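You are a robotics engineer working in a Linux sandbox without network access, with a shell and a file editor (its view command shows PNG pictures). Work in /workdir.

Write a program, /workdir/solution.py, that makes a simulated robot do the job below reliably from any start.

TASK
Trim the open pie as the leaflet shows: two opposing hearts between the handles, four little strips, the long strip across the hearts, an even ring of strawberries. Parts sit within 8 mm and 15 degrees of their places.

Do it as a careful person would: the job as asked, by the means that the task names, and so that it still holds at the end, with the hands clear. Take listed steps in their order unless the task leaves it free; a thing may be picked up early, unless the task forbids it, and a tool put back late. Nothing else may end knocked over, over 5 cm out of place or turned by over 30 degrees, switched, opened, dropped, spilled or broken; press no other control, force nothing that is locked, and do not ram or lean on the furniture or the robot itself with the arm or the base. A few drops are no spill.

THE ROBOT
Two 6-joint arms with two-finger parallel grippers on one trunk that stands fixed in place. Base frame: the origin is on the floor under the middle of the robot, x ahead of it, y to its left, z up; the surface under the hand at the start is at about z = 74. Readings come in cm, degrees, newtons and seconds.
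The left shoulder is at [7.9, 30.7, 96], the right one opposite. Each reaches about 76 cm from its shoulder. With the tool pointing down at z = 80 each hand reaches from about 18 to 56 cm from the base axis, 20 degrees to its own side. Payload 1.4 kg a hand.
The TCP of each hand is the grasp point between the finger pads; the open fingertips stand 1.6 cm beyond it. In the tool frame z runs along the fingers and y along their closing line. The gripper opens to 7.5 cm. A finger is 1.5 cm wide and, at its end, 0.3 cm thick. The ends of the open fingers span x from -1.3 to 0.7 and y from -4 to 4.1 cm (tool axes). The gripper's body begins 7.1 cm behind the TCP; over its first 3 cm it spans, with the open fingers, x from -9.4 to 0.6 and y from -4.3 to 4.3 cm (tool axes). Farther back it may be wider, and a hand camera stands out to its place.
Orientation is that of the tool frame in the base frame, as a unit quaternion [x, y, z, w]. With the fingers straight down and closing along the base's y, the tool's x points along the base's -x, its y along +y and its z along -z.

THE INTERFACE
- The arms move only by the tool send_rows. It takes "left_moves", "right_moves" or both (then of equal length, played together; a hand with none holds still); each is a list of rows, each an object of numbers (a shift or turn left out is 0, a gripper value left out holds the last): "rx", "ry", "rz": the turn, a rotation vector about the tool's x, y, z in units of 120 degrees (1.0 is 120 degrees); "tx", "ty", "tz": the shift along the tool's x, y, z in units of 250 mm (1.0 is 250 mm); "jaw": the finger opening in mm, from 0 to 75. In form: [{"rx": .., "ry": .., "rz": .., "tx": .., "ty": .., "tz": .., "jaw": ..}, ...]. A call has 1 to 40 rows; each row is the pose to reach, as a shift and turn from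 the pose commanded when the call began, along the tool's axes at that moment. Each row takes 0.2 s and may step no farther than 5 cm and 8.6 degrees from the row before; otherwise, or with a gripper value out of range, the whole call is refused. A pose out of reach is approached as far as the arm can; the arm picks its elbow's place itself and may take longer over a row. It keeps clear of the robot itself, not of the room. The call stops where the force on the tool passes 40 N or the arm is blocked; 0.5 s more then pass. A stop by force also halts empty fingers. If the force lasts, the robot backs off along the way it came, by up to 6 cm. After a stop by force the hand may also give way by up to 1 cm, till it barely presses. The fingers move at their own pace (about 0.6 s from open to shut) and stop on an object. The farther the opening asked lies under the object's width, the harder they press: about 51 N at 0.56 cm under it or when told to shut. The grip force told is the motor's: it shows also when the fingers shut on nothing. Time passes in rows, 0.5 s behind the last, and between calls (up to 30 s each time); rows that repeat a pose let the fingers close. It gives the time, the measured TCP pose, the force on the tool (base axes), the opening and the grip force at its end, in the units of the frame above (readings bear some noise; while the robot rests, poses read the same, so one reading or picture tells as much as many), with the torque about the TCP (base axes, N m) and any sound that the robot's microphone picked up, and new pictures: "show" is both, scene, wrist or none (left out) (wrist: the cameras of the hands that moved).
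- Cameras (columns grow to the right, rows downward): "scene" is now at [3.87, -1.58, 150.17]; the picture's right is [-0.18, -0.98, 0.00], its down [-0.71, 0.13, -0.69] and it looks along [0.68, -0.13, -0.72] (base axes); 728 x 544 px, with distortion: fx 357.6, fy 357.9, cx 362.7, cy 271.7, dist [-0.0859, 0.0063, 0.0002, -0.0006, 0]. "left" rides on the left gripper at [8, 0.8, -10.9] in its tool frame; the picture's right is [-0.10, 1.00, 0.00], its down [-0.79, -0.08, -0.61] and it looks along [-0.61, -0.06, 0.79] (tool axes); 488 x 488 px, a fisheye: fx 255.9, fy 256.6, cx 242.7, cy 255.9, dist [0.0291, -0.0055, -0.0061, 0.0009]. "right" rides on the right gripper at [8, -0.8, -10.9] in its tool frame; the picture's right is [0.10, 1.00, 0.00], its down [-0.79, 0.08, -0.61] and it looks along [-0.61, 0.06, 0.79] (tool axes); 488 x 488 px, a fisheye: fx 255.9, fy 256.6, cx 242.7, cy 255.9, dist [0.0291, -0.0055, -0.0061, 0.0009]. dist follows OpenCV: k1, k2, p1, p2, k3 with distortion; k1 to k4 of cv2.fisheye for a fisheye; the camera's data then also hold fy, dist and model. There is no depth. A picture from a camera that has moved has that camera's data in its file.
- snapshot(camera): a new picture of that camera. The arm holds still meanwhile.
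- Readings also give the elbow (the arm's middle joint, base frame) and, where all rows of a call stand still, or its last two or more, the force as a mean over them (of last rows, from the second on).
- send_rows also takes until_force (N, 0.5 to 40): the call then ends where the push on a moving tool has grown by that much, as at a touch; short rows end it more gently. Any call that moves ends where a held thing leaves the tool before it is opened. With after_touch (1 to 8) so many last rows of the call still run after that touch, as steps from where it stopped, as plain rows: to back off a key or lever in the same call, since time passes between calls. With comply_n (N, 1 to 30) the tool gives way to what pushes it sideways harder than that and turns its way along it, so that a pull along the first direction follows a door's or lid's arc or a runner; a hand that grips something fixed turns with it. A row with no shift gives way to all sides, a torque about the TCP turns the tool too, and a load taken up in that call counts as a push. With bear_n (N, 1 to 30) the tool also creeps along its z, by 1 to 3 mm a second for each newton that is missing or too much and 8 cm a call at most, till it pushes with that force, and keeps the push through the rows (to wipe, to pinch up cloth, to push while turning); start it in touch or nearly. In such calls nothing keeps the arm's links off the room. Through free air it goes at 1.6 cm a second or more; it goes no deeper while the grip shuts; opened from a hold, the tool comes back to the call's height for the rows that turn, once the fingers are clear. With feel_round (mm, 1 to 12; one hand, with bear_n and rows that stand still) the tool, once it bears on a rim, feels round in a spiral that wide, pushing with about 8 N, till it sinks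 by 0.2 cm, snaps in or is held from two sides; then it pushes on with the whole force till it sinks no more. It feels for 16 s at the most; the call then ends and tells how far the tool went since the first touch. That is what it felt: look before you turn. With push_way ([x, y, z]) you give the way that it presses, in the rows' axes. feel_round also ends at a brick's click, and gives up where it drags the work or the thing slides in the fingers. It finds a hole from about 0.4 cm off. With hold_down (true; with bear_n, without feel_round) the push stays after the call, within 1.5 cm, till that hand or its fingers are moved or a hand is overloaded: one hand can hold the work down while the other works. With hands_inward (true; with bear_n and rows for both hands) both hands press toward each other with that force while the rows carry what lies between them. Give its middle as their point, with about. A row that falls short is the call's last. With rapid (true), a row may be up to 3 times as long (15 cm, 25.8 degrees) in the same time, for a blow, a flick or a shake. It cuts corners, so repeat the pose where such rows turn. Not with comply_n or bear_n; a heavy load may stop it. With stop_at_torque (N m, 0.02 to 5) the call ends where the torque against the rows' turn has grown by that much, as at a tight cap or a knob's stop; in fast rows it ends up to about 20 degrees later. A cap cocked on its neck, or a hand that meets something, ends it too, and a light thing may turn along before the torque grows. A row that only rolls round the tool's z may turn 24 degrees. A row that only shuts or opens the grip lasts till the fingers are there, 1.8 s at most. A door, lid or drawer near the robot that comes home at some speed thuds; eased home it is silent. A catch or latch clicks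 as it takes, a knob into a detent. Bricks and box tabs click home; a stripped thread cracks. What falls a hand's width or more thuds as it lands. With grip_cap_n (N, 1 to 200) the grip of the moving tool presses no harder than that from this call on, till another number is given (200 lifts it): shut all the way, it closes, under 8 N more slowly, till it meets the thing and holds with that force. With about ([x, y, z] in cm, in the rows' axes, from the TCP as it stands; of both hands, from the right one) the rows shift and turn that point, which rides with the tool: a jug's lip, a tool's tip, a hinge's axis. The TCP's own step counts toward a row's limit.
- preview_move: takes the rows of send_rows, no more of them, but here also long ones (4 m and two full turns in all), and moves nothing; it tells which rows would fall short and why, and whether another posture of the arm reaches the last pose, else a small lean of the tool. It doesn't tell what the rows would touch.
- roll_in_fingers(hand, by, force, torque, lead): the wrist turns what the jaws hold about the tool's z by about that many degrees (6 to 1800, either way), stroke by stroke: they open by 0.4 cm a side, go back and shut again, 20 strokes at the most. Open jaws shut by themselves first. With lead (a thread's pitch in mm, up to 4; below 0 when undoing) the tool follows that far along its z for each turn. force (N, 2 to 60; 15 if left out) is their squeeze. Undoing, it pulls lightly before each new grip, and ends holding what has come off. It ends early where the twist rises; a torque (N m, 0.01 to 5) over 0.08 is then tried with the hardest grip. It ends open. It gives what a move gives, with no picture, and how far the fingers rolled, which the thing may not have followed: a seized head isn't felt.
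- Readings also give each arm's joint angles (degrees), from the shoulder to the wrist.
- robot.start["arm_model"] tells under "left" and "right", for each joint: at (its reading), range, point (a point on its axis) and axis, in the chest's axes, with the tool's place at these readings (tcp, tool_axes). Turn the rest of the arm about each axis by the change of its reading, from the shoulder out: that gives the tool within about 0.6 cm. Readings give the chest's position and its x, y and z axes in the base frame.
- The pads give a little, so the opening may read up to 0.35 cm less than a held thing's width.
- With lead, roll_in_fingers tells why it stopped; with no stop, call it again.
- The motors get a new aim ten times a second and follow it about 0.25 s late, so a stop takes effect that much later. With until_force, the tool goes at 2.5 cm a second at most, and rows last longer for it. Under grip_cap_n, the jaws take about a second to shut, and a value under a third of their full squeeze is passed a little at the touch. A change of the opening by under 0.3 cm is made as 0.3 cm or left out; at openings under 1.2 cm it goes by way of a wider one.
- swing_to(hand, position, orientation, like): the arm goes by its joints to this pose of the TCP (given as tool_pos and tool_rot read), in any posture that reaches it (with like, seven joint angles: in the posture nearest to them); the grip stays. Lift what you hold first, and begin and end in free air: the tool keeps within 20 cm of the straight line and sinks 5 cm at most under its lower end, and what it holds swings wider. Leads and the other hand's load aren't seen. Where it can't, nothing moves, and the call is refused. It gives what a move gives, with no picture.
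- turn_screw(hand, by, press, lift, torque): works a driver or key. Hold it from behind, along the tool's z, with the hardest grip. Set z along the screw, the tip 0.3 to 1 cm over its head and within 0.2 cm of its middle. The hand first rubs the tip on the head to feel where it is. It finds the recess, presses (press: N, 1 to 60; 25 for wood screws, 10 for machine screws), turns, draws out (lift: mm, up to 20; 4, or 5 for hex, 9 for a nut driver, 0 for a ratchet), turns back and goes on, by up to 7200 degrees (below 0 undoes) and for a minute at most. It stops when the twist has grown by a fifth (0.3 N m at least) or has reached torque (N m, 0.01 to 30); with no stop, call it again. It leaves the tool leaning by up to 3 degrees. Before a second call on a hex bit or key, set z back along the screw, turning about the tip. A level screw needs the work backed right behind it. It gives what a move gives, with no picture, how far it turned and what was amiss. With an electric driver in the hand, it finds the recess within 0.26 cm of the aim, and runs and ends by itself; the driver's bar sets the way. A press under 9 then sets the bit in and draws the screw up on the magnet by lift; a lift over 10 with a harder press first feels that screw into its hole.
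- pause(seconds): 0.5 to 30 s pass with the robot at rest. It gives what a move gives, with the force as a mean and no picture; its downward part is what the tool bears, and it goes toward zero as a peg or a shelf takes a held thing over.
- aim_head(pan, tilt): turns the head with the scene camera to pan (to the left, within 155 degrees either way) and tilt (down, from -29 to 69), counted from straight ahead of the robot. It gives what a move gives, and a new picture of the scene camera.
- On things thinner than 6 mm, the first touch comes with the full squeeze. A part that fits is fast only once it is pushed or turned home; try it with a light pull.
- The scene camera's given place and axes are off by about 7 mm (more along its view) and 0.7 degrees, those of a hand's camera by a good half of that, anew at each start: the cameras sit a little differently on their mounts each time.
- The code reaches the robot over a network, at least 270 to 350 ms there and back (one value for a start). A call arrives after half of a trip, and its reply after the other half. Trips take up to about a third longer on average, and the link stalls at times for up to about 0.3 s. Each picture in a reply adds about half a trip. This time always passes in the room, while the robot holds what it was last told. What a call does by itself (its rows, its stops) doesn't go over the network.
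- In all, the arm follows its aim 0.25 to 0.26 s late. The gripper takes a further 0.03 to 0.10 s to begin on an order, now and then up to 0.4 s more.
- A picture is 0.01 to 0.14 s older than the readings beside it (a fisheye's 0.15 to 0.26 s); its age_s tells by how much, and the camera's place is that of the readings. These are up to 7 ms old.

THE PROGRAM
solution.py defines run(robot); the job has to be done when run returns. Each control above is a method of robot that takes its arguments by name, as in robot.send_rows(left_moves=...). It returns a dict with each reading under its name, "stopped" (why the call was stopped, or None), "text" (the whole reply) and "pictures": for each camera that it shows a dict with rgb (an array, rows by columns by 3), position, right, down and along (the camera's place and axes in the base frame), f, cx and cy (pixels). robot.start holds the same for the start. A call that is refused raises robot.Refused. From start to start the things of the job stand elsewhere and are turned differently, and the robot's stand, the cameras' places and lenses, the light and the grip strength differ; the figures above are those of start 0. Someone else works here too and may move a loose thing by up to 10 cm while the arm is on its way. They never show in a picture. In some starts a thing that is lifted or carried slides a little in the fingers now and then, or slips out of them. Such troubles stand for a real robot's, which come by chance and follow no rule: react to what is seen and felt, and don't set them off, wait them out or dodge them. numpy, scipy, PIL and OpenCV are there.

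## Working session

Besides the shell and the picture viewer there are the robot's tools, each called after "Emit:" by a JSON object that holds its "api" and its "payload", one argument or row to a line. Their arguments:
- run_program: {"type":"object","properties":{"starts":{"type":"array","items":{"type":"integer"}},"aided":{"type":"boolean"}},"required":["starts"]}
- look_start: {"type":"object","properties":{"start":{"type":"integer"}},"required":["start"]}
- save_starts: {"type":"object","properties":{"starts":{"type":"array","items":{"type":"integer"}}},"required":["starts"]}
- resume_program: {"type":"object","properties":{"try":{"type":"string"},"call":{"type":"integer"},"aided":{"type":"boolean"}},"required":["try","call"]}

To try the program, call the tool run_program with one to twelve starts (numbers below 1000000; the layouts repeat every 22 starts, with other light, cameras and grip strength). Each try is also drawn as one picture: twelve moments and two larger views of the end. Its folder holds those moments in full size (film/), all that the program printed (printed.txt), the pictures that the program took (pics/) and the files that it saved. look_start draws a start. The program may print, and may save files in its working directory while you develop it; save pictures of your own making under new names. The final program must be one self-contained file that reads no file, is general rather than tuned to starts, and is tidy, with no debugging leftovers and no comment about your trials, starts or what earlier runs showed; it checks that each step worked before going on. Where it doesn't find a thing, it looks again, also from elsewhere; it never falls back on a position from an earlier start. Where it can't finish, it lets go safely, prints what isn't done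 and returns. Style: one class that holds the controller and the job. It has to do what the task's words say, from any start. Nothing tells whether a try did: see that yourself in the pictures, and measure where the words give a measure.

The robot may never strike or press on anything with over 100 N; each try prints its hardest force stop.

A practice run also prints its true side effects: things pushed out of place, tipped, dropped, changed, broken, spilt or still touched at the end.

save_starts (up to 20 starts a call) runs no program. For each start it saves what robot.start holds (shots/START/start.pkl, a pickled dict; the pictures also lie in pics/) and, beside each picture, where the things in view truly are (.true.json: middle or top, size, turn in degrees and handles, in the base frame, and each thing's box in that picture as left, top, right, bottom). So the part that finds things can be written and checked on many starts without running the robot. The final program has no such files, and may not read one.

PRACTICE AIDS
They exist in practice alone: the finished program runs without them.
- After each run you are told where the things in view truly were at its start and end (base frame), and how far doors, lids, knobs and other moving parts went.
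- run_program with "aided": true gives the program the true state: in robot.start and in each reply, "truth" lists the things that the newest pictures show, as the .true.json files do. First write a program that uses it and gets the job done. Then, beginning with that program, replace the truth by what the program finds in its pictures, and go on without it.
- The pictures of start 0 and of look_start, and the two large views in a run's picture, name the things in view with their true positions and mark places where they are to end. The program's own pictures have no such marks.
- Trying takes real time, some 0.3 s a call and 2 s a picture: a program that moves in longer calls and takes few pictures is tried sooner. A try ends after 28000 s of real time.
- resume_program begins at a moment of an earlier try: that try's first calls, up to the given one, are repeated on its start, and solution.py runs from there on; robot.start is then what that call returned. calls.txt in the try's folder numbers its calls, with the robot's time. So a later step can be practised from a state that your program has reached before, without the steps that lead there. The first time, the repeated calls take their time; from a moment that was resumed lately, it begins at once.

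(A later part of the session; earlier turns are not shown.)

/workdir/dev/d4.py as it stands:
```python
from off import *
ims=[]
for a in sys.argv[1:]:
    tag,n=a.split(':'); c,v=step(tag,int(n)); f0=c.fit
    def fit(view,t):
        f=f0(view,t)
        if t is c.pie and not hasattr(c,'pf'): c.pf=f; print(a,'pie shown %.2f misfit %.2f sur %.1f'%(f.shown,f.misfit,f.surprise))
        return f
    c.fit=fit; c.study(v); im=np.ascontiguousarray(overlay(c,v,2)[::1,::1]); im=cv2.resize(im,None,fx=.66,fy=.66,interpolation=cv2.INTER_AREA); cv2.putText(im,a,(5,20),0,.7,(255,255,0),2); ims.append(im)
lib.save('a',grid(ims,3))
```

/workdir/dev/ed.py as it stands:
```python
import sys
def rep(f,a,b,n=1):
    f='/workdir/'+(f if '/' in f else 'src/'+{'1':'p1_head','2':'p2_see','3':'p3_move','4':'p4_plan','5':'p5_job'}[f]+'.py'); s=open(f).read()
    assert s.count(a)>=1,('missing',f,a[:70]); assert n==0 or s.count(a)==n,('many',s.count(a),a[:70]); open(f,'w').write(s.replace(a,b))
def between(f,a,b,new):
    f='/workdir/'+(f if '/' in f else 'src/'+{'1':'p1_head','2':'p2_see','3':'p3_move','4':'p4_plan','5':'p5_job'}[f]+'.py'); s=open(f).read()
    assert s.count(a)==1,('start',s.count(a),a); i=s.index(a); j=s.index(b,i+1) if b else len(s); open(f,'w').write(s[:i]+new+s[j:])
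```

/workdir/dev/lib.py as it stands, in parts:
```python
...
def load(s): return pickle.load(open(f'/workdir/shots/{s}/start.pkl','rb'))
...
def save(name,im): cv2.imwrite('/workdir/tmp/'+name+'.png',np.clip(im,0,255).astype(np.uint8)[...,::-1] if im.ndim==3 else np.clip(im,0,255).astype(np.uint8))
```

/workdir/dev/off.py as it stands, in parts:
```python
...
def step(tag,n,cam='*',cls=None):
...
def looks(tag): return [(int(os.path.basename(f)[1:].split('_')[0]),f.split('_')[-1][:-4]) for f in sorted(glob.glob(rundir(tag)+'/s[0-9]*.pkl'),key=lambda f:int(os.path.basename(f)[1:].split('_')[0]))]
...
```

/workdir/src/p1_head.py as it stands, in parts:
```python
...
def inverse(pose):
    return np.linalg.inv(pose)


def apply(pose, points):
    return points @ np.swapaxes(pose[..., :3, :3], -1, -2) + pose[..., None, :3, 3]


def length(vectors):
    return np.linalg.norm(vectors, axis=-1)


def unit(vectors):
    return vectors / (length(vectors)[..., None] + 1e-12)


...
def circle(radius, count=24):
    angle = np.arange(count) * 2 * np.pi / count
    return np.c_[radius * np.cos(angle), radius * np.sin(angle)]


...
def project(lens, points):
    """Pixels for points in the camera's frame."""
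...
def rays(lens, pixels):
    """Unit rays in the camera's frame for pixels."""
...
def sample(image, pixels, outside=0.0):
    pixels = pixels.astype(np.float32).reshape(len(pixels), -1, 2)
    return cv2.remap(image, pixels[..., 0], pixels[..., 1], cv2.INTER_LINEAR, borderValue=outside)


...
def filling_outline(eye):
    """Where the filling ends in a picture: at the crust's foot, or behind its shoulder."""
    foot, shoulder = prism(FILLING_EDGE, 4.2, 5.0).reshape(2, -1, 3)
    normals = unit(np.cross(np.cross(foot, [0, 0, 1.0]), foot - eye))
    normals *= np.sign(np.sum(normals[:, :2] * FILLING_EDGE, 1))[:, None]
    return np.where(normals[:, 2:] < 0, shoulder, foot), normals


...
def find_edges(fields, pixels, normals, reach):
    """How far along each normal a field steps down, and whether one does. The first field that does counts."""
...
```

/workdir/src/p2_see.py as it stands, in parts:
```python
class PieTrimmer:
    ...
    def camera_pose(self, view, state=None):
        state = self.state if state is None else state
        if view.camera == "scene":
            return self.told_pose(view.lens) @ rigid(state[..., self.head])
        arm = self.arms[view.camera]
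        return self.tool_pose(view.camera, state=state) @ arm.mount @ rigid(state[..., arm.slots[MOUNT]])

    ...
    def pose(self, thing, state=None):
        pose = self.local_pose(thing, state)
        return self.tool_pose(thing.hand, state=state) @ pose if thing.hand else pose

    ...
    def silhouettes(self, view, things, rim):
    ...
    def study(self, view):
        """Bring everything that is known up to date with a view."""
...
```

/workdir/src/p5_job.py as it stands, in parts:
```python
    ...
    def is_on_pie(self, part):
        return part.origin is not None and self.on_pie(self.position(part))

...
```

View /workdir/tmp/a.png

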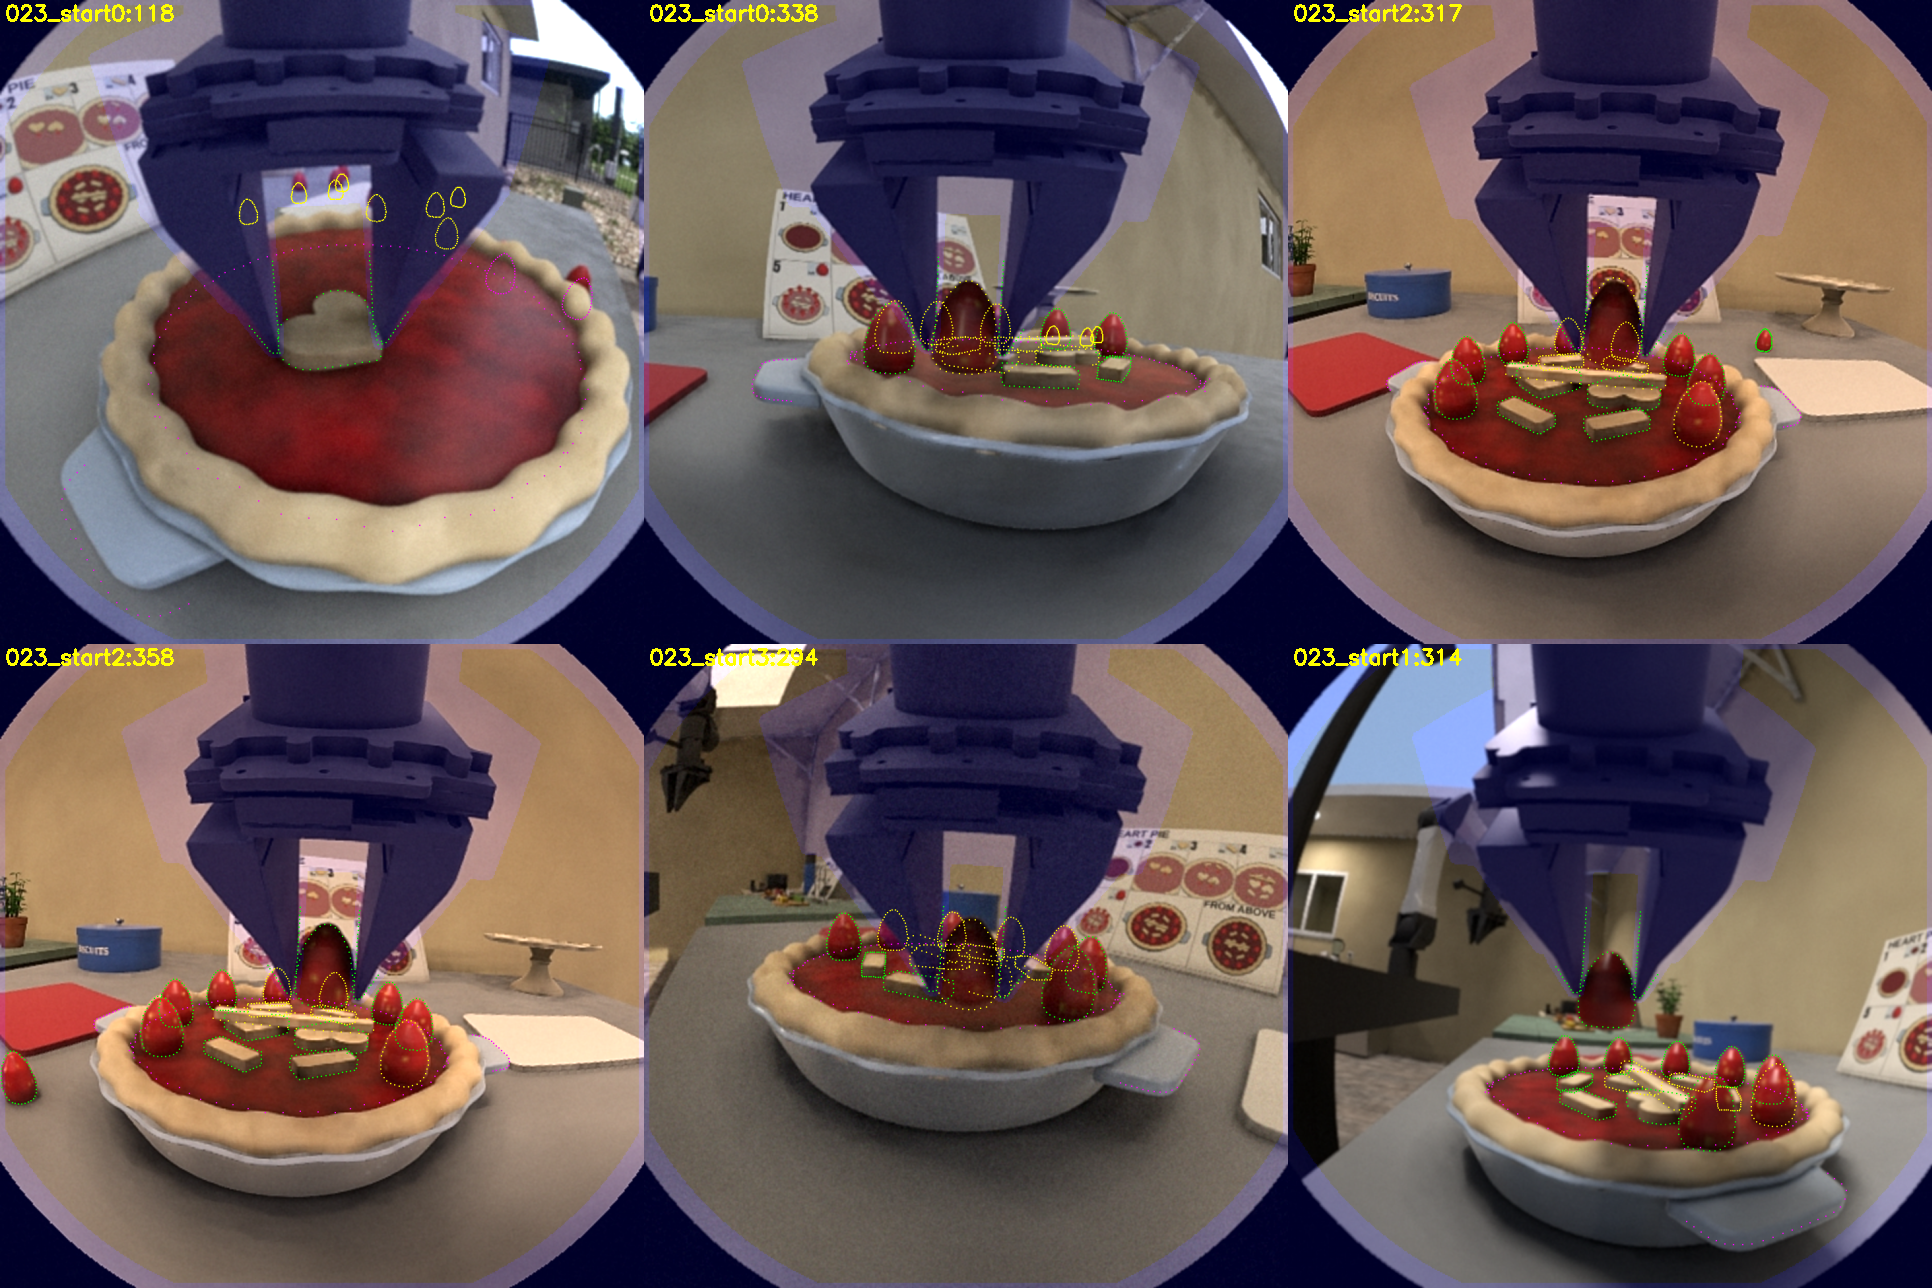

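```bash
cd /workdir/dev; grep -E "^1(0[89]|1[0-9]|2[0-9]) " ../runs/023_start0/log.txt | cut -c1-190; cat > d5.py <<'E'
from off import *
from multiprocessing import Pool
def one(a):
    tag,n,cam=a
    c,v=step(tag,n,cam)
    if c.pie.origin is None or c.pie.lost: return None
    rel=inverse(c.camera_pose(v))@c.pose(c.pie)
    if length(rel[:3,3])>32 or unit(rel[:3,3])[2]<.4: return None
    c.study(v)
    if sum(t.seen==c.looks and c.is_on_pie(t) and not t.hand for t in c.parts)<2: return None
    rel=inverse(c.camera_pose(v))@c.pose(c.pie); eye=inverse(rel)[:3,3]
    P,N=filling_outline(eye); S=apply(rel,P); n=N@rel[:3,:3].T; px=project(v.lens,S); ac=unit(project(v.lens,S+.01*n)-px)
    off,good=find_edges([v.fields['filling']],px,ac,9)
    cov=c.silhouettes(v,[t for t in c.parts if not t.lost],6)|v.hidden
    good&=sample(cov,px,1)[:,0]==0
    miss=np.sum(rays(v.lens,px+off[:,None]*ac)*n,1)*length(S)
    return np.c_[N[:,2],np.arange(96)%4,miss][good]
L=[(t,n,cam) for t in ('023_start0','023_start2','023_start3','023_start4','023_start9','023_start11') for n,cam in looks(t) if cam!='scene' and n>150]
R=np.vstack([r for r in Pool(8).map(one,L) if r is not None]); np.save('/workdir/tmp/crust.npy',R)
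for a in np.arange(-90,90,7.5):
    e=np.degrees(np.arcsin(R[:,0])); m=(e>=a)&(e<a+7.5)
    if m.sum()>20: print(a,m.sum(),[round(float(np.median(R[m&(R[:,1]==k),2])),2) for k in range(4)],'sd %.2f'%(1.48*np.median(abs(R[m,2]-np.median(R[m,2])))))
E
nproc; time python d5.py
```

```text
108 296.8    look right slide 0.1s cam [ 0.04  0.03 -0.05  0.   -0.01  0.1 ] seen 7 pie
108 296.8 SLID [ 42.   -15.47  74.01] 87.63697159136956 False 
108 296.8 PICK heart0 left cost 1.3 at [52.53 17.43 75.22]  to [ 42.12 -12.57  78.7 ] tilt 26/26 w 4.23 jaw 4.9 q [-12.  46.  78.  36.  15.  32.]
110 305.3    look left pick 0.1s cam [-0.1   0.16  0.01 -0.11  0.19  0.04] seen 7 
111 308.0    look left pick 0.1s cam [-0.02  0.01  0.01 -0.01 -0.01  0.01] seen 6 
112 310.2      settled [ 0.1  -0.02  0.1 ]
114 313.3      grip True 551>408/22 408>398/31
115 315.9    look left pick 0.1s cam [-0.05 -0.03 -0.01  0.09 -0.08 -0.09] seen 7  held True [ 0.03  0.01  0.08 -0.05 -0.37 -0.33]
116 320.4    look left put 0.1s cam [-0.03 -0.05 -0.06 -0.01  0.1   0.02] seen 6 pie held True [ -0.15   0.05   0.05  -1.89 -12.15  -0.25]
117 323.5    look left put 0.1s cam [ 0.03 -0.02  0.05 -0.16 -0.07 -0.07] seen 2 pie held True [ 0.08 -0.03  0.19  0.54  9.12  0.31]
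118 326.1    look left put 0.6s cam [ 0.01 -0.01 -0.01  0.05 -0.02  0.06] seen 1  -pie -berry7 -berry14 held True [-0.06 -0.   -0.07 -0.15 -4.15 -0.57]
119 329.5    look left put 0.2s cam [-0.01 -0.01  0.02  0.04  0.08 -0.02] seen 3 pie +pie +berry14 held False [0. 0. 0. 0. 0. 0.]
120 333.2    look left put 0.1s cam [-0.06  0.01  0.08  0.02  0.1   0.25] seen 4  held True [-0.04 -0.03 -0.03 -0.07 -3.24 -0.56]
121 335.8    look left put 0.1s cam [ 0.03  0.06  0.01 -0.15 -0.04  0.03] seen 2  held True [-0.05  0.   -0.01 -0.01 -4.27 -0.83]
122 337.9      settled [-0.03 -0.    0.04]
124 342.0    look left put 0.1s cam [-0.   -0.07  0.02  0.24 -0.03 -0.04] seen 3 
124 342.0 PUT heart0 seen [51.86  1.65 74.4 ] yaw -91  off [-0.14  0.15  0.  ]  true [50.7, 1.3, 74.4] yaw -90.0 tilt 0
124 342.0 PICK heart0 right cost 1.9 at [51.86  1.65 74.4 ]  to [ 42.15 -12.61  78.7 ] tilt 22/22 w 4.23 jaw 4.9 q [ 33.  64.  43.  53.  -6. -11.]
128 360.3    look right pick 0.5s cam [ 0.03 -0.08 -0.02  0.37 -0.01 -0.19] seen 6 
129 363.4    look right pick 1.0s cam [-0.    0.02 -0.    0.02 -0.08 -0.08] seen 6 
2
-75.0 42 [-0.89, -0.97, -0.77, -0.72] sd 0.14
-67.5 42 [-0.73, -0.85, -0.71, -0.6] sd 0.16
-60.0 177 [-0.55, -0.66, -0.57, -0.45] sd 0.10
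-52.5 314 [-0.46, -0.55, -0.47, -0.37] sd 0.09
-45.0 382 [-0.33, -0.43, -0.34, -0.29] sd 0.07
-37.5 455 [-0.27, -0.31, -0.28, -0.23] sd 0.05
-30.0 321 [-0.22, -0.25, -0.23, -0.17] sd 0.07
-22.5 300 [-0.19, -0.2, -0.14, -0.09] sd 0.10
-15.0 374 [-0.09, -0.17, -0.07, -0.05] sd 0.08
-7.5 477 [-0.06, -0.09, -0.06, -0.01] sd 0.10
0.0 667 [-0.01, 0.02, -0.03, -0.03] sd 0.05
7.5 745 [0.0, 0.02, -0.01, -0.02] sd 0.04
15.0 948 [0.01, 0.03, 0.0, -0.01] sd 0.04
22.5 1393 [0.01, 0.03, 0.01, -0.0] sd 0.03
30.0 1599 [0.01, 0.03, 0.01, -0.0] sd 0.03
37.5 1658 [0.01, 0.03, 0.01, 0.0] sd 0.03
45.0 1556 [0.02, 0.03, 0.02, 0.01] sd 0.03
52.5 1332 [0.02, 0.03, 0.02, 0.01] sd 0.04
60.0 1086 [0.01, 0.01, 0.0, 0.01] sd 0.04
67.5 445 [0.02, 0.01, -0.0, 0.01] sd 0.03
real	0m40.227s
user	1m13.781s
sys	0m4.672s
```

```bash
cd /workdir/dev; python - <<'E'
from ed import *
between('1','def filling_outline','def handles_outline','''def filling_outline(eye):
    """Where the filling ends in a picture: at the crust's foot, or behind its shoulder or its crest."""
    normals = unit(np.cross(np.cross(CRUST_RINGS, [0, 0, 1.0]), CRUST_RINGS - eye))
    normals *= np.sign(np.sum(normals[..., :2] * CRUST_RINGS[..., :2], -1))[..., None]
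    at = np.digitize(-normals[1, :, Z], [0.0, 0.7]), np.arange(CRUST_RINGS.shape[1])
    return CRUST_RINGS[at], normals[at]


''')
between('1','FILLING_EDGE = ','\n\n# The hand in','''CRUST_RINGS = np.array([np.c_[circle(radius + crimp * np.sin(np.arange(96) * np.pi / 2), 96), np.full(96, z)]
                        for radius, crimp, z in ((11.04, 0.135, 4.2), (11.03, 0.07, 4.7), (11.63, 0.0, 5.3))])''')
E
python d4.py 023_start0:338 023_start2:317 023_start3:294 023_start0:116 023_start0:117 023_start0:119; python - <<'E'
import pickle,numpy as np
np.set_printoptions(precision=2,suppress=True,linewidth=200)
C=pickle.load(open('/workdir/runs/023_start0/calls.pkl','rb'))
for c in C[114:120]: r=c['r']; print(c['n'],r['t'],r['left_joint angles'],c['cmd']['left'],r['left_ft_force'],r['left_gripper_width'],r['left_grip_force'])
E
grep -E "^11[6-8]" ../runs/023_start0/calls.txt | cut -c1-200
```

```text
023_start0:338 pie shown 0.63 misfit 0.74 sur 1.3
023_start2:317 pie shown 0.66 misfit 0.44 sur 0.1
023_start3:294 pie shown 0.64 misfit 0.33 sur 0.9
023_start0:116 pie shown 0.69 misfit 0.10 sur 0.6
023_start0:117 pie shown 0.75 misfit 0.04 sur 0.4
023_start0:119 pie shown 0.83 misfit 0.11 sur 0.4
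115 315.9 [11.7, 40.7, 0.0, 88.8, 30.5, 75.3, -32.0] [-11.57  47.06  77.85  35.92  14.75  32.03] [0.0, 0.3, -1.6] 3.98 2.9
116 320.4 [48.9, 56.0, 0.0, 52.3, 48.2, 88.8, -0.2] [-11.54  39.74  74.17  44.68  14.76  32.05] [-4.7, 5.2, -0.6] 3.98 2.7
117 323.5 [48.2, 73.9, 0.0, 24.4, 69.0, 87.0, -1.1] [-49.12  56.8   37.9   62.4    0.63  -0.12] [0.5, -1.1, 0.6] 3.98 2.5
118 326.1 [48.8, 60.6, 0.0, 51.9, 47.8, 87.6, -0.2] [-48.09  76.47   6.87  85.54   3.51   1.29] [-2.3, 3.0, -0.9] 3.98 2.2
119 329.5 [48.7, 59.6, 0.0, 43.0, 58.3, 87.6, 0.0] [-49.09  59.96  36.55  61.53   1.94  -0.19] [2.1, -1.9, 0.1] 3.98 2.6
120 333.2 [30.1, 56.7, 0.0, 59.4, 44.1, 81.7, -15.2] [-48.97  60.35  28.37  72.22   1.97  -0.09] [0.0, -1.1, 0.9] 3.98 2.7
116 320.4 s send_rows
117 323.5 s send_rows
118 326.1 s send_rows
```

View /workdir/tmp/a.png

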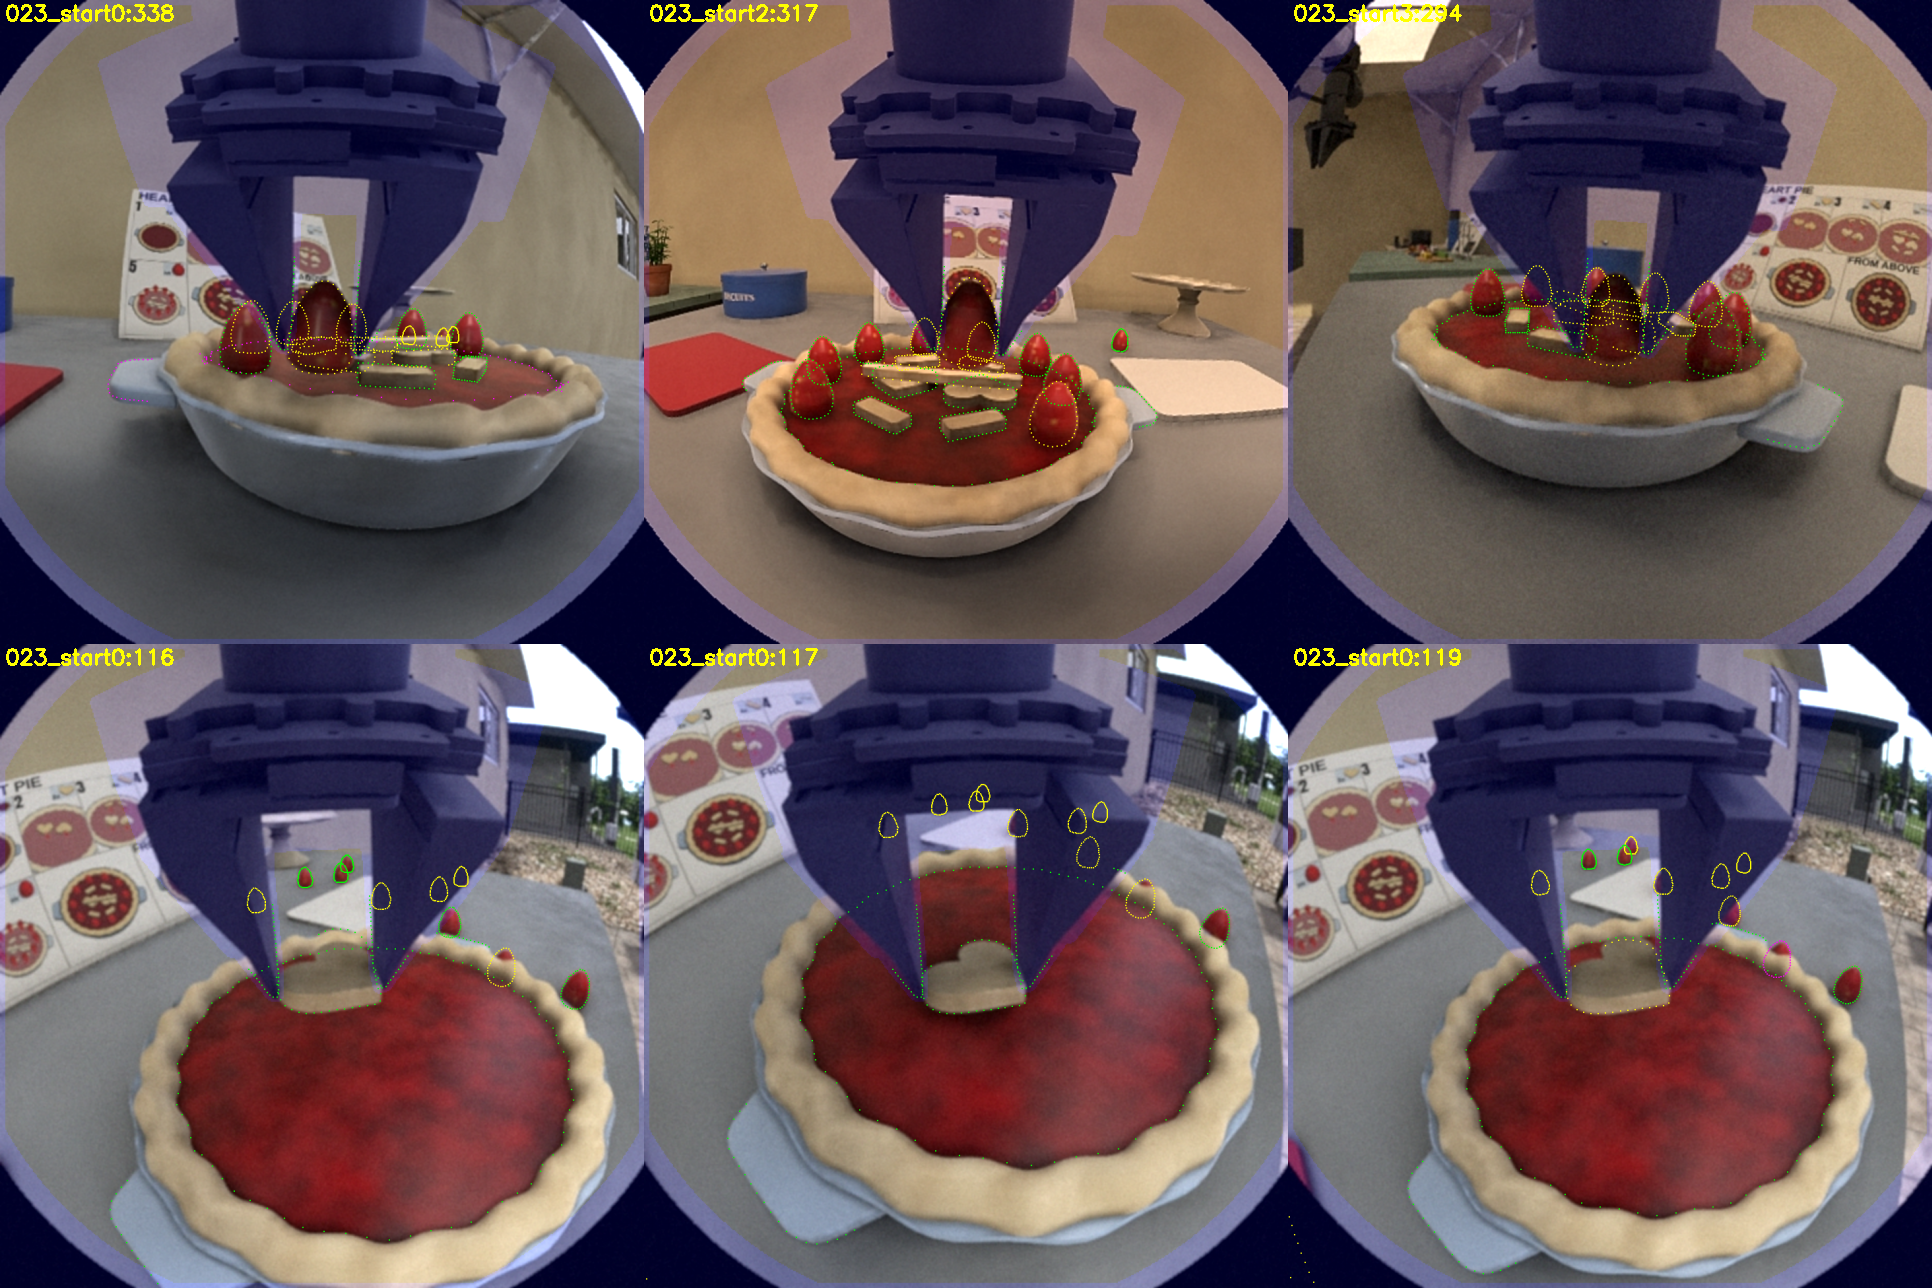

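```bash
cd /workdir; for s in 0 1 2 3 4 5 7 8 9 10 11; do echo "== $s"; grep -E "PICK| grip " runs/023_start$s/log.txt | awk '/PICK/{n=$4; for(i=1;i<=NF;i++) if($i=="w") w=$(i+1)} / grip /{if(n!~/berry/){s=""; for(i=5;i<=NF;i++) s=s" "$i; printf "%s(%s)%s;", substr(n,1,1) substr(n,length(n)),w,s}} END{print ""}'; done
```

```text
== 0
h0(4.23) 551>408/22 408>398/31;h0(4.23) 551>388/36 388>388/29;h1(4.23) 547>388/39 388>388/33;h1(4.23) 547>408/27 408>408/13;l3(1.4) 269>119/44 119>119/55;l4(3.6) 486>333/20 333>333/24;l4(1.4) 272>129/28 129>129/22;l2(1.4) 269>126/24 126>126/30;l5(1.4) 269>126/30 126>126/28;l6(1.1) 238>139/1 139>99/18 0.99 2.1;
== 1
h0(4.23) 549>388/35 388>388/25;h1(4.23) 549>367/52 367>367/57;l2(1.4) 266>119/48 119>119/46;l5(1.4) 269>126/22 126>126/23;l4(1.4) 266>123/39 123>123/34;l3(1.4) 273>126/16 126>287/1 287>115/52 115>115/49;l6(1.1) 238>136/0 136>98/23 0.98 2.7;
== 2
h1(4.23) 550>374/44 374>374/42;h0(4.23) 554>377/35 377>377/38;l5(1.4) 266>108/86 72>96/172;l2(1.4) 269>118/47 118>118/43;l3(1.4) 269>122/30 122>122/26;l4(1.4) 274>120/39 120>120/35;l6(1.1) 240>139/1 139>72/99 103>192/0 192>132/1 132>91/20 0.91 2.1;
== 3
h0(4.23) 550>406/19 406>566/1 566>389/31 389>387/25;h1(4.23) 547>378/75 373>373/48;h1(4.23) 550>376/46 376>374/48;l3(1.4) 274>120/43 120>120/39;l5(3.6) 490>302/53 302>302/56;l2(1.4) 274>128/17 128>288/0 288>118/54 118>118/54;l4(1.4) 269>125/28 125>125/21;l6(1.1) 235>146/1 146>107/11 107>197/1 197>126/0 126>86/19 88>198/1 198>118/0 118>78/14 0.78 1.4;
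== 4
h1(4.23) 550>396/16 396>566/5 566>386/33 386>384/31;h0(4.23) 554>403/21 403>406/7;l5(1.4) 266>118/43 118>118/47;l2(1.4) 266>122/38 122>122/35;l2(1.4) 269>120/45 120>120/44;l4(1.4) 274>120/39 120>120/38;l3(1.4) 269>118/50 118>118/43;l6(1.1) 238>139/0 139>101/22 1.01 1.5;
== 5
h1(4.23) 551>374/54 374>371/45;h0(4.23) 551>388/28 388>388/27;h0(4.23) 551>388/26 388>388/22;l5(1.4) 269>122/22 122>122/27;l4(1.4) 272>122/39 122>122/36;l3(1.4) 269>126/21 126>126/22;l2(1.4) 265>119/35 119>119/33;
== 7
h1(4.23) 550>396/25 396>396/29;h0(4.23) 554>378/53 378>376/44;h0(4.23) 550>372/52 372>372/52;l5(1.4) 266>119/48 119>119/47;l4(3.6) 488>308/44 308>308/50;l3(1.4) 268>119/52 119>119/45;l2(1.4) 268>119/45 119>119/47;l6(1.1) 238>139/1 139>99/21 0.99 2.4;
== 8
h0(4.23) 550>387/35 387>387/31;h1(4.23) 547>403/19 403>566/1 566>386/37 386>385/30;l5(1.4) 265>122/36 122>122/36;l2(1.4) 270>127/23 127>127/23;l3(1.4) 267>117/55 117>117/52;l4(1.4) 267>123/33 123>123/34;l6(1.1) 243>143/0 143>107/18 1.07 1.7;
== 9
h0(4.23) 555>403/20 403>394/29;h1(4.23) 555>375/60 375>375/58;h1(4.23) 552>391/37 391>391/34;l4(1.4) 273>127/20 127>127/26;l2(3.6) 487>310/55 310>310/53;l3(1.4) 270>118/49 118>118/48;l5(1.4) 270>118/47 118>118/54;l6(1.1) 239>140/1 140>102/25 1.02 1.6;
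== 10
h0(4.23) 550>389/32 389>389/27;h0(4.23) 550>389/32 389>389/34;h1(4.23) 550>379/5 379>566/1 566>389/35 389>386/33;h1(4.23) 547>372/63 370>370/55;l2(1.4) 266>125/27 125>125/31;l2(3.6) 490>312/42 312>312/43;l5(1.4) 269>125/21 125>125/25;l3(1.4) 264>122/40 122>122/42;l3(3.6) 485>305/52 305>305/57;
== 11
h0(4.23) 554>394/32 394>394/32;h1(4.23) 554>367/119 367>367/118;h1(4.23) 554>347/87 335>339/30;l5(1.4) 269>125/35 125>125/34;l4(3.6) 484>339/22 339>339/16;l3(1.4) 269>121/55 121>121/58;l2(1.4) 269>125/37 125>125/33;l6(1.1) 234>144/1 144>105/10 1.05 1.2;l6(1.1) 238>136/1 136>97/32 0.97 3.3;
```

```bash
cd /workdir; grep -n -i -E "broken|dent" runs/023_start2/printed.txt runs/023_start2/calls.txt runs/023_start11/calls.txt | head; python - <<'E'
import pickle,numpy as np,glob
for s in (2,11):
    C=pickle.load(open(f'/workdir/runs/023_start{s}/calls.pkl','rb'))
    print(s,[ (c['n'],c['r']['text'][:0],h,c['r'][h+'_gripper_width'],c['r'][h+'_grip_force']) for c in C for h in('left','right') if c['r'][h+'_grip_force']>5.5 and c['r'][h+'_gripper_width']>.3][:30])
r=C[-1]['r']; print(r.keys()); print(r['text'][:1500]); 
for c in C[::-1]:
    if c['r'].get('truth'): print(c['r']['truth'][0]); break
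E
```

```text
2 [(142, '', 'left', 1.08, 8.6), (143, '', 'left', 0.72, 17.9), (144, '', 'left', 0.96, 17.2), (145, '', 'left', 0.79, 9.1), (146, '', 'left', 0.79, 9.0), (147, '', 'left', 0.79, 9.3), (148, '', 'left', 0.79, 9.3), (149, '', 'left', 0.79, 9.0), (191, '', 'left', 0.72, 9.9), (240, '', 'right', 2.59, 6.3), (241, '', 'right', 2.59, 5.7), (243, '', 'right', 2.59, 6.2), (244, '', 'right', 2.59, 5.6), (245, '', 'right', 2.59, 5.6), (254, '', 'right', 2.59, 5.6), (257, '', 'right', 2.59, 6.1), (274, '', 'right', 2.59, 6.9), (275, '', 'right', 2.59, 6.6), (276, '', 'right', 2.59, 6.3), (277, '', 'right', 2.59, 6.0), (278, '', 'right', 2.59, 6.3), (279, '', 'right', 2.59, 5.8), (280, '', 'right', 2.59, 6.1), (288, '', 'right', 2.59, 6.1), (289, '', 'right', 2.59, 5.7), (291, '', 'right', 2.59, 5.7), (294, '', 'right', 2.59, 5.8), (313, '', 'right', 2.59, 5.6), (314, '', 'right', 2.59, 5.8), (315, '', 'right', 2.59, 6.1)]
11 [(95, '', 'left', 3.67, 11.9), (97, '', 'left', 3.67, 11.8), (112, '', 'right', 3.47, 8.7), (113, '', 'right', 3.35, 5.8), (151, '', 'left', 1.21, 5.8), (154, '', 'left', 1.21, 5.6), (210, '', 'right', 2.57, 5.7), (211, '', 'right', 2.57, 6.2), (212, '', 'right', 2.57, 5.8), (213, '', 'right', 2.57, 6.0), (214, '', 'right', 2.57, 6.2), (215, '', 'right', 2.57, 5.6), (216, '', 'right', 2.57, 5.8), (217, '', 'right', 2.57, 5.9), (239, '', 'right', 2.61, 5.7), (258, '', 'right', 2.57, 5.8), (259, '', 'right', 2.57, 6.4), (260, '', 'right', 2.57, 6.0), (262, '', 'right', 2.57, 6.0), (264, '', 'right', 2.57, 5.9), (265, '', 'right', 2.57, 5.6)]
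dict_keys(['stopped', 'text', 't', 'left_tool_pos', 'left_tool_rot', 'left_ft_force', 'left_mean force', 'left_wrist_torque', 'left_gripper_width', 'left_grip_force', 'left_joint angles', 'left_elbow', 'right_tool_pos', 'right_tool_rot', 'right_ft_force', 'right_mean force', 'right_wrist_torque', 'right_gripper_width', 'right_grip_force', 'right_joint angles', 'right_elbow', "right joints allow a turn about the tool's z of", 'chest position', 'chest axes', 'head pan, tilt', 'stops so far', 'truth'])
t: 839.3
left_tool_pos: [16.78, 50.71, 99.53]
left_tool_rot: [-0.518, 0.855, 0.016, 0.02]
left_ft_force: [0.1, 0.2, 0.5]
left_mean force: [0.12, 0.33, 0.13]
left_wrist_torque: [0.03, -0.03, -0.02]
left_gripper_width: 1.79
left_grip_force: 0.0
left_joint angles: [-62.2, -1.4, 0.0, 102.2, 76.4, 90.4, 0.2]
left_elbow: [6.61, 31.2, 122.39]
right_tool_pos: [62.03, -52.59, 85.52]
right_tool_rot: [0.016, 0.931, 0.017, 0.364]
right_ft_force: [-4.2, 3.5, -0.3]
right_mean force: [-6.5, 4.05, 0.03]
right_wrist_torque: [-0.03, -0.05, -0.05]
right_gripper_width: 5.03
right_grip_force: 0.1
right_joint angles: [-25.8, 55.4, 0.0, 58.7, 26.5, 71.7, -17.2]
right_elbow: [27.39, -40.29, 111.01]
right joints allow a turn about the tool's z of: [140.0, -100.0]
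chest position: [-0.01, -0.02, 96.01]
chest axes: [[1.0, 0.0, 0.0], [0.0, 1.0, 0.0], [0.0, 0.0, 1.0]]
head pan, tilt: [-10.0, 55.1]
stops so far: 2
{'name': 'thick pastry heart', 'centre': [46.9, -8.2, 78.7], 'size': [5.0, 4.2, 0.8], 'yaw': 89.0, 'tilt': 0, 'foot_top_z': [78.3, 79.1]}
```

```bash
cd /workdir; cat dev/xgrip.py | cut -c1-220; for r in 018 019 020 021 022; do echo == $r; sed -n '/^class XGrip\|^class X/,$p' runs/${r}_start0/solution.py | grep -E "set_jaw|MODES|modes|mode ==|cap" | head -12 | cut -c1-200; done
```

```text
class Dev(Dev):
    def G(self, hand, rows, cap):
        t = self.reading['t']
        self.call('send_rows', **{hand + '_moves': [{'jaw': 10.0 * j} for j in rows]}, show='none', grip_cap_n=cap)
        self.note_arrival(hand, self.arms[hand].command, np.zeros(6))
        return '%d/%d%s' % (self.jaw(hand) * 100 + .5, self.grip_force(hand) * 10 + .5, '!' * bool(self.reading['stopped']))

    def fetch_pie(self):
        seed = int(abs(self.robot.start['left_tool_pos'][0]) * 100)
        berries = sorted([p for p in self.resting() if p.kind == 'berry' and not self.is_lying(p)], key=lambda p: length(self.position(p) - arm_base('right')))[:3]
        K = lambda k: [p for p in self.resting() if p.kind == k]
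        for i, thing in enumerate(K('long strip') + K('little strip')[:2] + berries):
            holds = [h for h in holds_for(thing.kind, False) if h.width in (1.4, 1.1, 2.7)]
            starts, maps = alike(thing.kind, self.pose(thing)), self.heights([thing])
            hand = self.nearer_hand(self.position(thing))
            costs = self.hold_costs(hand, holds, starts, maps)
            k, s = np.unravel_index(np.argmin(costs), costs.shape)
            if not np.isfinite(costs[k, s]):
                continue
            hold, start = holds[k], starts[s]
            target = lambda: max(alike(thing.kind, self.pose(thing)), key=lambda pose: np.sum(pose[:3, :3] * start[:3, :3])) @ hold.tool
            try:
                self.make_way_for(hand)
                self.travel(hand, self.joints_for(hand, raised(target(), HOVER)), jaw=hold.jaw, look=True)
                self.come_down(hand, target, 2.5 if thing.kind == "berry" else 1.5)
                w = hold.width
                out = []
                R = lambda: '%d/%d' % (self.jaw(hand) * 100 + .5, self.grip_force(hand) * 10 + .5)
                freeze = (seed + i) % 2
                for rep in range(12):
                    gap = (1.33, 0.72, 1.02)[rep % 3]
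                    self.G(hand, [w + gap], 200)
                    o = '%d>' % ((self.jaw(hand) - w) * 100 + .5) + self.G(hand, [0.0, 0.0], 2)
                    if self.grip_force(hand) > 1.9:
                        before = self.jaw(hand)
                        if freeze:
                            p = self.G(hand, [self.jaw(hand)], 200)
                            o += ('f' + p) * int(abs(self.jaw(hand) - before) > 0.045 or '!' in p)
                        if rep < 3:
                            here = self.tool_pose(hand)
                            try:
                                self.reach(hand, raised(here, 2.5))
                            except Trouble:
                                o += 'SLIP'
                            self.settle(hand, here)
                        else:
                            self.call('send_rows', **{hand + '_moves': [{}] * 3}, show='none')
                        o += ('~' + R()) * int(abs(self.jaw(hand) - before) > 0.045 or self.grip_force(hand) < 1.5)
                    out.append(o)
                self.G(hand, [w + 1.33], 200)
                self.say('GRIP', w, 'f%d' % freeze, *out)
                self.rise(hand, look=True)
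            except Trouble as e:
                print('Trouble', e)
                self.recover(hand)
        raise Trouble('stop')


def run(robot):
    import contextlib
    with open('log.txt', 'w') as f, contextlib.redirect_stdout(f):
        Dev(robot).run()
== 018
== 019
== 020
== 021
== 022
```

```bash
cd /workdir; for r in 018 019 020 021; do echo == $r; diff <(sed -n '/^class Dev(Dev)/,$p' runs/${r}_start0/solution.py) dev/xgrip.py | grep '^<' | grep -v -E "holds|berries|thing in" | head -16 | cut -c1-190; grep -h GRIP runs/${r}_start[01]/log.txt | cut -c11-230 | head -9; done
```

```text
== 018
<         return '%.2f/%.1f%s' % (self.jaw(hand), self.grip_force(hand), '!' * bool(self.reading['stopped']))
<         hand = 'right'
<         for cap in (200, 3):
<             self.say('AIR', cap, *['%.2f>%s' % (j, self.G(hand, [j], cap)) for j in (2.5, 1.5, 1.15, 0.95, 0.85, 0.75, 2.0, 0.9, 2.0, 0.9, 5.0, 3.8, 3.7, 3.5)])
<                 give = {4.23: 0.42, 1.4: 0.2, 1.1: 0.17, 2.7: 0.15}[w]
<                 m = (seed + i) % 5
<                 for rep in range(5):
<                     if m == 0:
<                         o = self.G(hand, [0.0], 1.5)
<                     elif m == 1:
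<                         o = self.G(hand, [w - give], 3)
<                     elif m == 2:
<                         o = self.G(hand, [w - give], 200)
<                     elif m == 3:
<                         self.G(hand, [w - give + 0.33 * (1 + (w > 4))], 200)
<                         if w > 4:
GRIP m4 heart0 [53. 17.] 3.81 3.91/7.8~3.81/5.0 3.81/6.1~3.77/4.9 3.81/6.4~3.77/4.9 3.77/2.5~3.77/0.8 3.81/1.3!~3.81/1.8
GRIP m0 heart1 [56. 26.] 3.81 4.11/1.5~4.11/1.4 4.08/1.5~4.08/1.8 4.11/1.7~4.11/1.5 4.15/1.4~4.11/1.0 4.15/1.4~4.15/1.6
GRIP m1 little_strip2 [45. 25.] 1.20 1.29/2.3~1.29/2.0 1.16/6.2!~1.16/6.7 1.29/1.8~1.26/2.7 1.22/3.9~1.22/4.0 1.29/2.9~1.29/2.1
GRIP m2 little_strip3 [44. 16.] 1.20 1.22/3.5~1.26/3.3 1.16/6.7!~1.16/6.3 1.22/4.2~1.22/3.9 1.16/7.5!~1.16/7.5 1.22/3.7~1.22/3.7
GRIP m3 little_strip4 [44. 21.] 1.20 1.22/4.1~1.22/3.3 1.16/7.6!~1.16/7.5 1.22/3.5~1.22/3.5 1.16/6.5!~1.16/6.3 1.22/3.4~1.22/3.4
GRIP m4 little_strip5 [46. 30.] 1.20 1.19/5.3~1.19/5.4 1.19/4.8!~1.19/5.4 1.26/3.2~1.26/3.2 1.22/3.4~1.22/4.1 1.19/6.3~1.19/5.7
GRIP m0 long_strip6 [47. 10.] 0.93 1.05/1.9~1.05/1.9 0.99/2.5~0.99/3.1 1.02/2.4~1.02/1.7 1.05/1.4~1.05/1.3 0.99/2.8~0.99/3.1
GRIP m1 berry13 [ 30. -33.] 2.55 2.58/4.2~2.58/4.1 2.58/4.3~2.58/3.7 2.58/4.3~2.58/4.8 2.58/5.3~2.58/5.2 2.62/2.9~2.62/2.9
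GRIP m2 berry7 [ 36. -21.] 2.55 2.58/3.6~2.58/3.2 2.55/0.1!~2.55/0.1 2.55/0.1~2.55/0.0 2.55/0.0~2.55/0.1 2.55/0.0~2.55/0.2
== 019
<         return '%.2f/%.1f%s' % (self.jaw(hand), self.grip_force(hand), '!' * bool(self.reading['stopped']))
<         hand = 'right'
<                 M = {4.23: [('cap', 1), ('cap', 2), ('cap', 3.2), ('pos', 0.25)], 2.7: [('cap', 1), ('cap', 2), ('cap', 3.5), ('cap', 1)],
<                      1.4: [('pos', 0.16), ('pos1', 0.16), ('pos', 0.12), ('cap', 1)], 1.1: [('pos', 0.16), ('pos', 0.13)]}[w]
<                 m, v = M[(seed + i) % len(M)]
<                 for rep in range(11):
<                     if m == 'cap':
<                         o = self.G(hand, [0.0], v)
<                     elif m == 'pos':
<                         self.G(hand, [w - v + 0.36], 200)
<                         o = self.G(hand, [w - v], 200)
<                     else:
<                         o = self.G(hand, [w - v + 0.72, w - v + 0.36, w - v + 0.36, w - v], 200)
<                     if rep < 2:
<                         here = self.tool_pose(hand)
<                         try:
GRIP cap3.2 heart0 56,26 l 3.88/7.0~3.81/4.4 4.05/8.4~3.81/4.3 3.91/8.3~3.81/4.4 4.05/11.1~3.84/4.0 3.64/11.3~3.60/6.7 3.88/8.0~3.81/3.5 4.05/9.8~3.81/3.9 3.91/7.7~3.81/4.4 3.77/6.4~3.77/5.7 4.05/12.0~3.88/4.4 4.01/10.6~
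GRIP pos0.25 heart1 54,19 l 3.98/0.0!~3.98/1.2 3.88/2.5!~3.88/2.0 3.98/1.5~3.98/1.8 3.84/2.5!~3.84/2.4 3.98/1.2~3.98/1.2 3.88/2.3!~3.88/2.1 3.84/1.6!~3.84/2.3 3.98/1.2~3.98/0.8 3.88/2.3!~3.91/2.0 3.88/1.6!~3.91/1.9 3.91/
GRIP pos0.16 little_strip2 45,18 l 1.26/3.2~1.26/3.2 1.19/6.0!~1.16/6.3 1.16/6.5~1.16/6.5 1.16/6.6~1.16/6.2 1.16/6.6~1.16/6.2 1.16/7.0!~1.16/6.8 1.16/7.5~1.16/6.7 1.19/5.5~1.19/5.6 1.16/5.7~1.16/6.6 1.16/7.3~1.16/6.6 1.1
GRIP pos0.12 little_strip4 45,22 l 1.33/2.2~1.33/2.0 1.19/5.2~1.19/6.0 1.33/1.9~1.33/1.5 1.16/6.5~1.16/6.8 1.33/1.6~1.33/1.9 1.16/6.3~1.16/6.8 1.26/0.0~1.26/0.1 1.26/0.2~1.26/0.2 1.26/0.8~1.22/0.1 1.22/0.2~1.22/0.1 1.22/
GRIP cap1 little_strip5 47,27 l 1.29/2.5~1.29/2.7 2.18/0.6~0.00/0.1 0.00/34.0~0.00/34.5 1.36/1.5~1.36/1.7 2.18/1.0~2.18/1.3 2.48/1.1~2.48/1.4 1.33/1.7~1.33/1.9 1.36/2.2~1.36/1.5 1.33/1.8~1.33/1.7 1.36/1.4~1.36/1.7 1.33/1
GRIP pos0.16 long_strip6 48,12 l 0.95/4.8!~0.95/5.0 0.95/4.6!~0.95/5.2 0.95/3.9~0.95/4.1 0.99/3.7~0.99/4.1 1.26/0.1~0.95/2.0 0.92/2.7~0.92/2.7 1.02/0.1~0.99/0.0 1.02/1.1~1.02/0.3 0.88/2.4~0.88/2.7 0.99/0.8~0.99/1.2 0.68/
GRIP cap2 berry11 30,-32 r 2.58/4.2~2.58/3.6 2.62/2.5~2.62/2.9 2.62/2.3~2.62/1.3 2.62/2.4~2.62/2.3 2.62/1.2~2.62/2.3 2.65/1.7~2.65/1.8 2.62/2.2~2.62/2.2 2.62/2.6~2.62/2.9 2.58/3.0~2.62/2.4 2.58/3.7~2.58/3.5 2.58/3.2~2.58
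GRIP cap3.5 berry14 36,-21 r 2.48/11.7~2.55/5.2 2.52/7.0~2.52/6.7 2.58/3.5~2.58/4.0 2.58/4.7~2.58/3.9 2.55/4.8~2.55/4.1 2.55/4.6~2.55/4.6 2.62/3.5~2.62/2.5 2.58/3.5~2.58/3.1 2.62/2.2~2.62/2.4 2.58/3.1~2.58/3.0 2.58/3.7~2
GRIP cap1 berry12 38,-33 r 2.58/4.8~2.58/5.2 2.58/4.9~2.58/5.3 2.58/5.1~2.58/4.8 2.58/4.8~2.58/5.3 2.58/4.5~2.58/5.1 2.58/5.1~2.41/4.8 2.55/1.2~2.55/0.4 2.55/0.7~2.58/0.9 2.41/10.0~2.24/4.9 2.31/2.8~2.31/2.5 2.35/1.6~2.3
== 020
== 021
<                 M = {3.6: [(2.5, 0), (3.2, 0)], 2.7: [(2, 0), (2, 2.3), (2.6, 0)],
<                      1.4: [(2, 1.05), (1, 1.05), (3, 1.05), (2, 1.15)], 1.1: [(2, .75), (2, .87), (1, .75), (3, .8)]}[w]
<                 cap, aim = M[(seed + i) % len(M)]
<                 for rep in range(20 if w != 3.6 else 8):
<                     o = self.G(hand, [aim], cap)
<                     if rep < 2:
<                         here = self.tool_pose(hand)
<                         try:
<                             self.reach(hand, raised(here, 2.5))
<                         except Trouble:
<                             o += 'SLIP'
<                         self.settle(hand, here)
<                     else:
<                         self.call('send_rows', **{hand + '_moves': [{}] * 3}, show='none')
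<                     p = '%d/%d' % (self.jaw(hand) * 100 + .5, self.grip_force(hand) * 10 + .5)
<                     out.append(o if abs(int(o.split('/')[0]) - self.jaw(hand) * 100) < 5 else o + '~' + p)
GRIP 1.1 c1>0.75 46,10 71/10! 82/0~65/1 218/7 238/6 238/11 238/8 207/6 71/13 71/0 78/1 139/14 173/15 214/2 194/14 224/13 235/11 71/10 194/9 224/14 207/12
GRIP 1.4 c2>1.15 44,15 122/42 122/51! 122/37 126/37 133/21 133/26 139/16 129/28 129/30 122/49 122/55 139/14 129/27 129/19 173/11 122/46 133/19 136/18 119/47 126/39
GRIP 1.4 c2>1.05 45,29 133/20 139/10 122/44 126/32 241/11 224/15 218/18 133/21 214/14 136/21 228/10 241/14 238/19 129/32 122/34 126/26 126/32 163/12 129/27 122/49
GRIP 3.6 c3.2>0 44,23 333/22 330/27 337/18 316/70~309/47 313/53 326/27 326/102~303/64 320/75~303/67
GRIP 2.7 c2>0 30,-32 258/43 265/16 258/33 265/23 255/51 262/34 265/15 269/15 248/101 255/30 258/20 248/49 248/49 255/27 248/56 248/47 248/46 255/29 258/22 248/52
GRIP 2.7 c2>2.3 37,-20 255/43 255/48 262/25 265/14 255/50 248/106 241/111~224/0 235/0 218/13 221/12 231/0 231/1 218/32 221/17 231/1 231/1 224/12 235/1 235/1 235/0
GRIP 1.1 c2>0.87 57,10 101/18 94/8 91/0 77/52~91/1 84/1 88/2 94/0 73/28~88/1 94/2 91/1 70/39~84/6 91/0 80/6 88/0 94/0 73/32~84/9 88/0 91/0 70/41~80/11 70/51~88/1
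GRIP 1.4 c3>1.05 50,13 123/26 115/53 119/50 119/50 126/33 129/24 119/51 119/41 123/40 136/19~108/83 119/44 123/28 119/39 126/22 129/24 123/26 123/42 126/17 105/144 80/25~101/1
GRIP 1.4 c2>1.15 45,25 126/24 123/36 136/13~112/1 101/2~115/1 115/1 91/0~108/1 101/1~108/0 101/1~112/1 112/0 123/0 101/1~112/0 101/1~112/2 112/1 123/0 101/1~112/0 101/0~112/0 112/1 123/0 112/1 101/0~112/0grep: runs/020_start[01]/log.txt: No such file or directory
```

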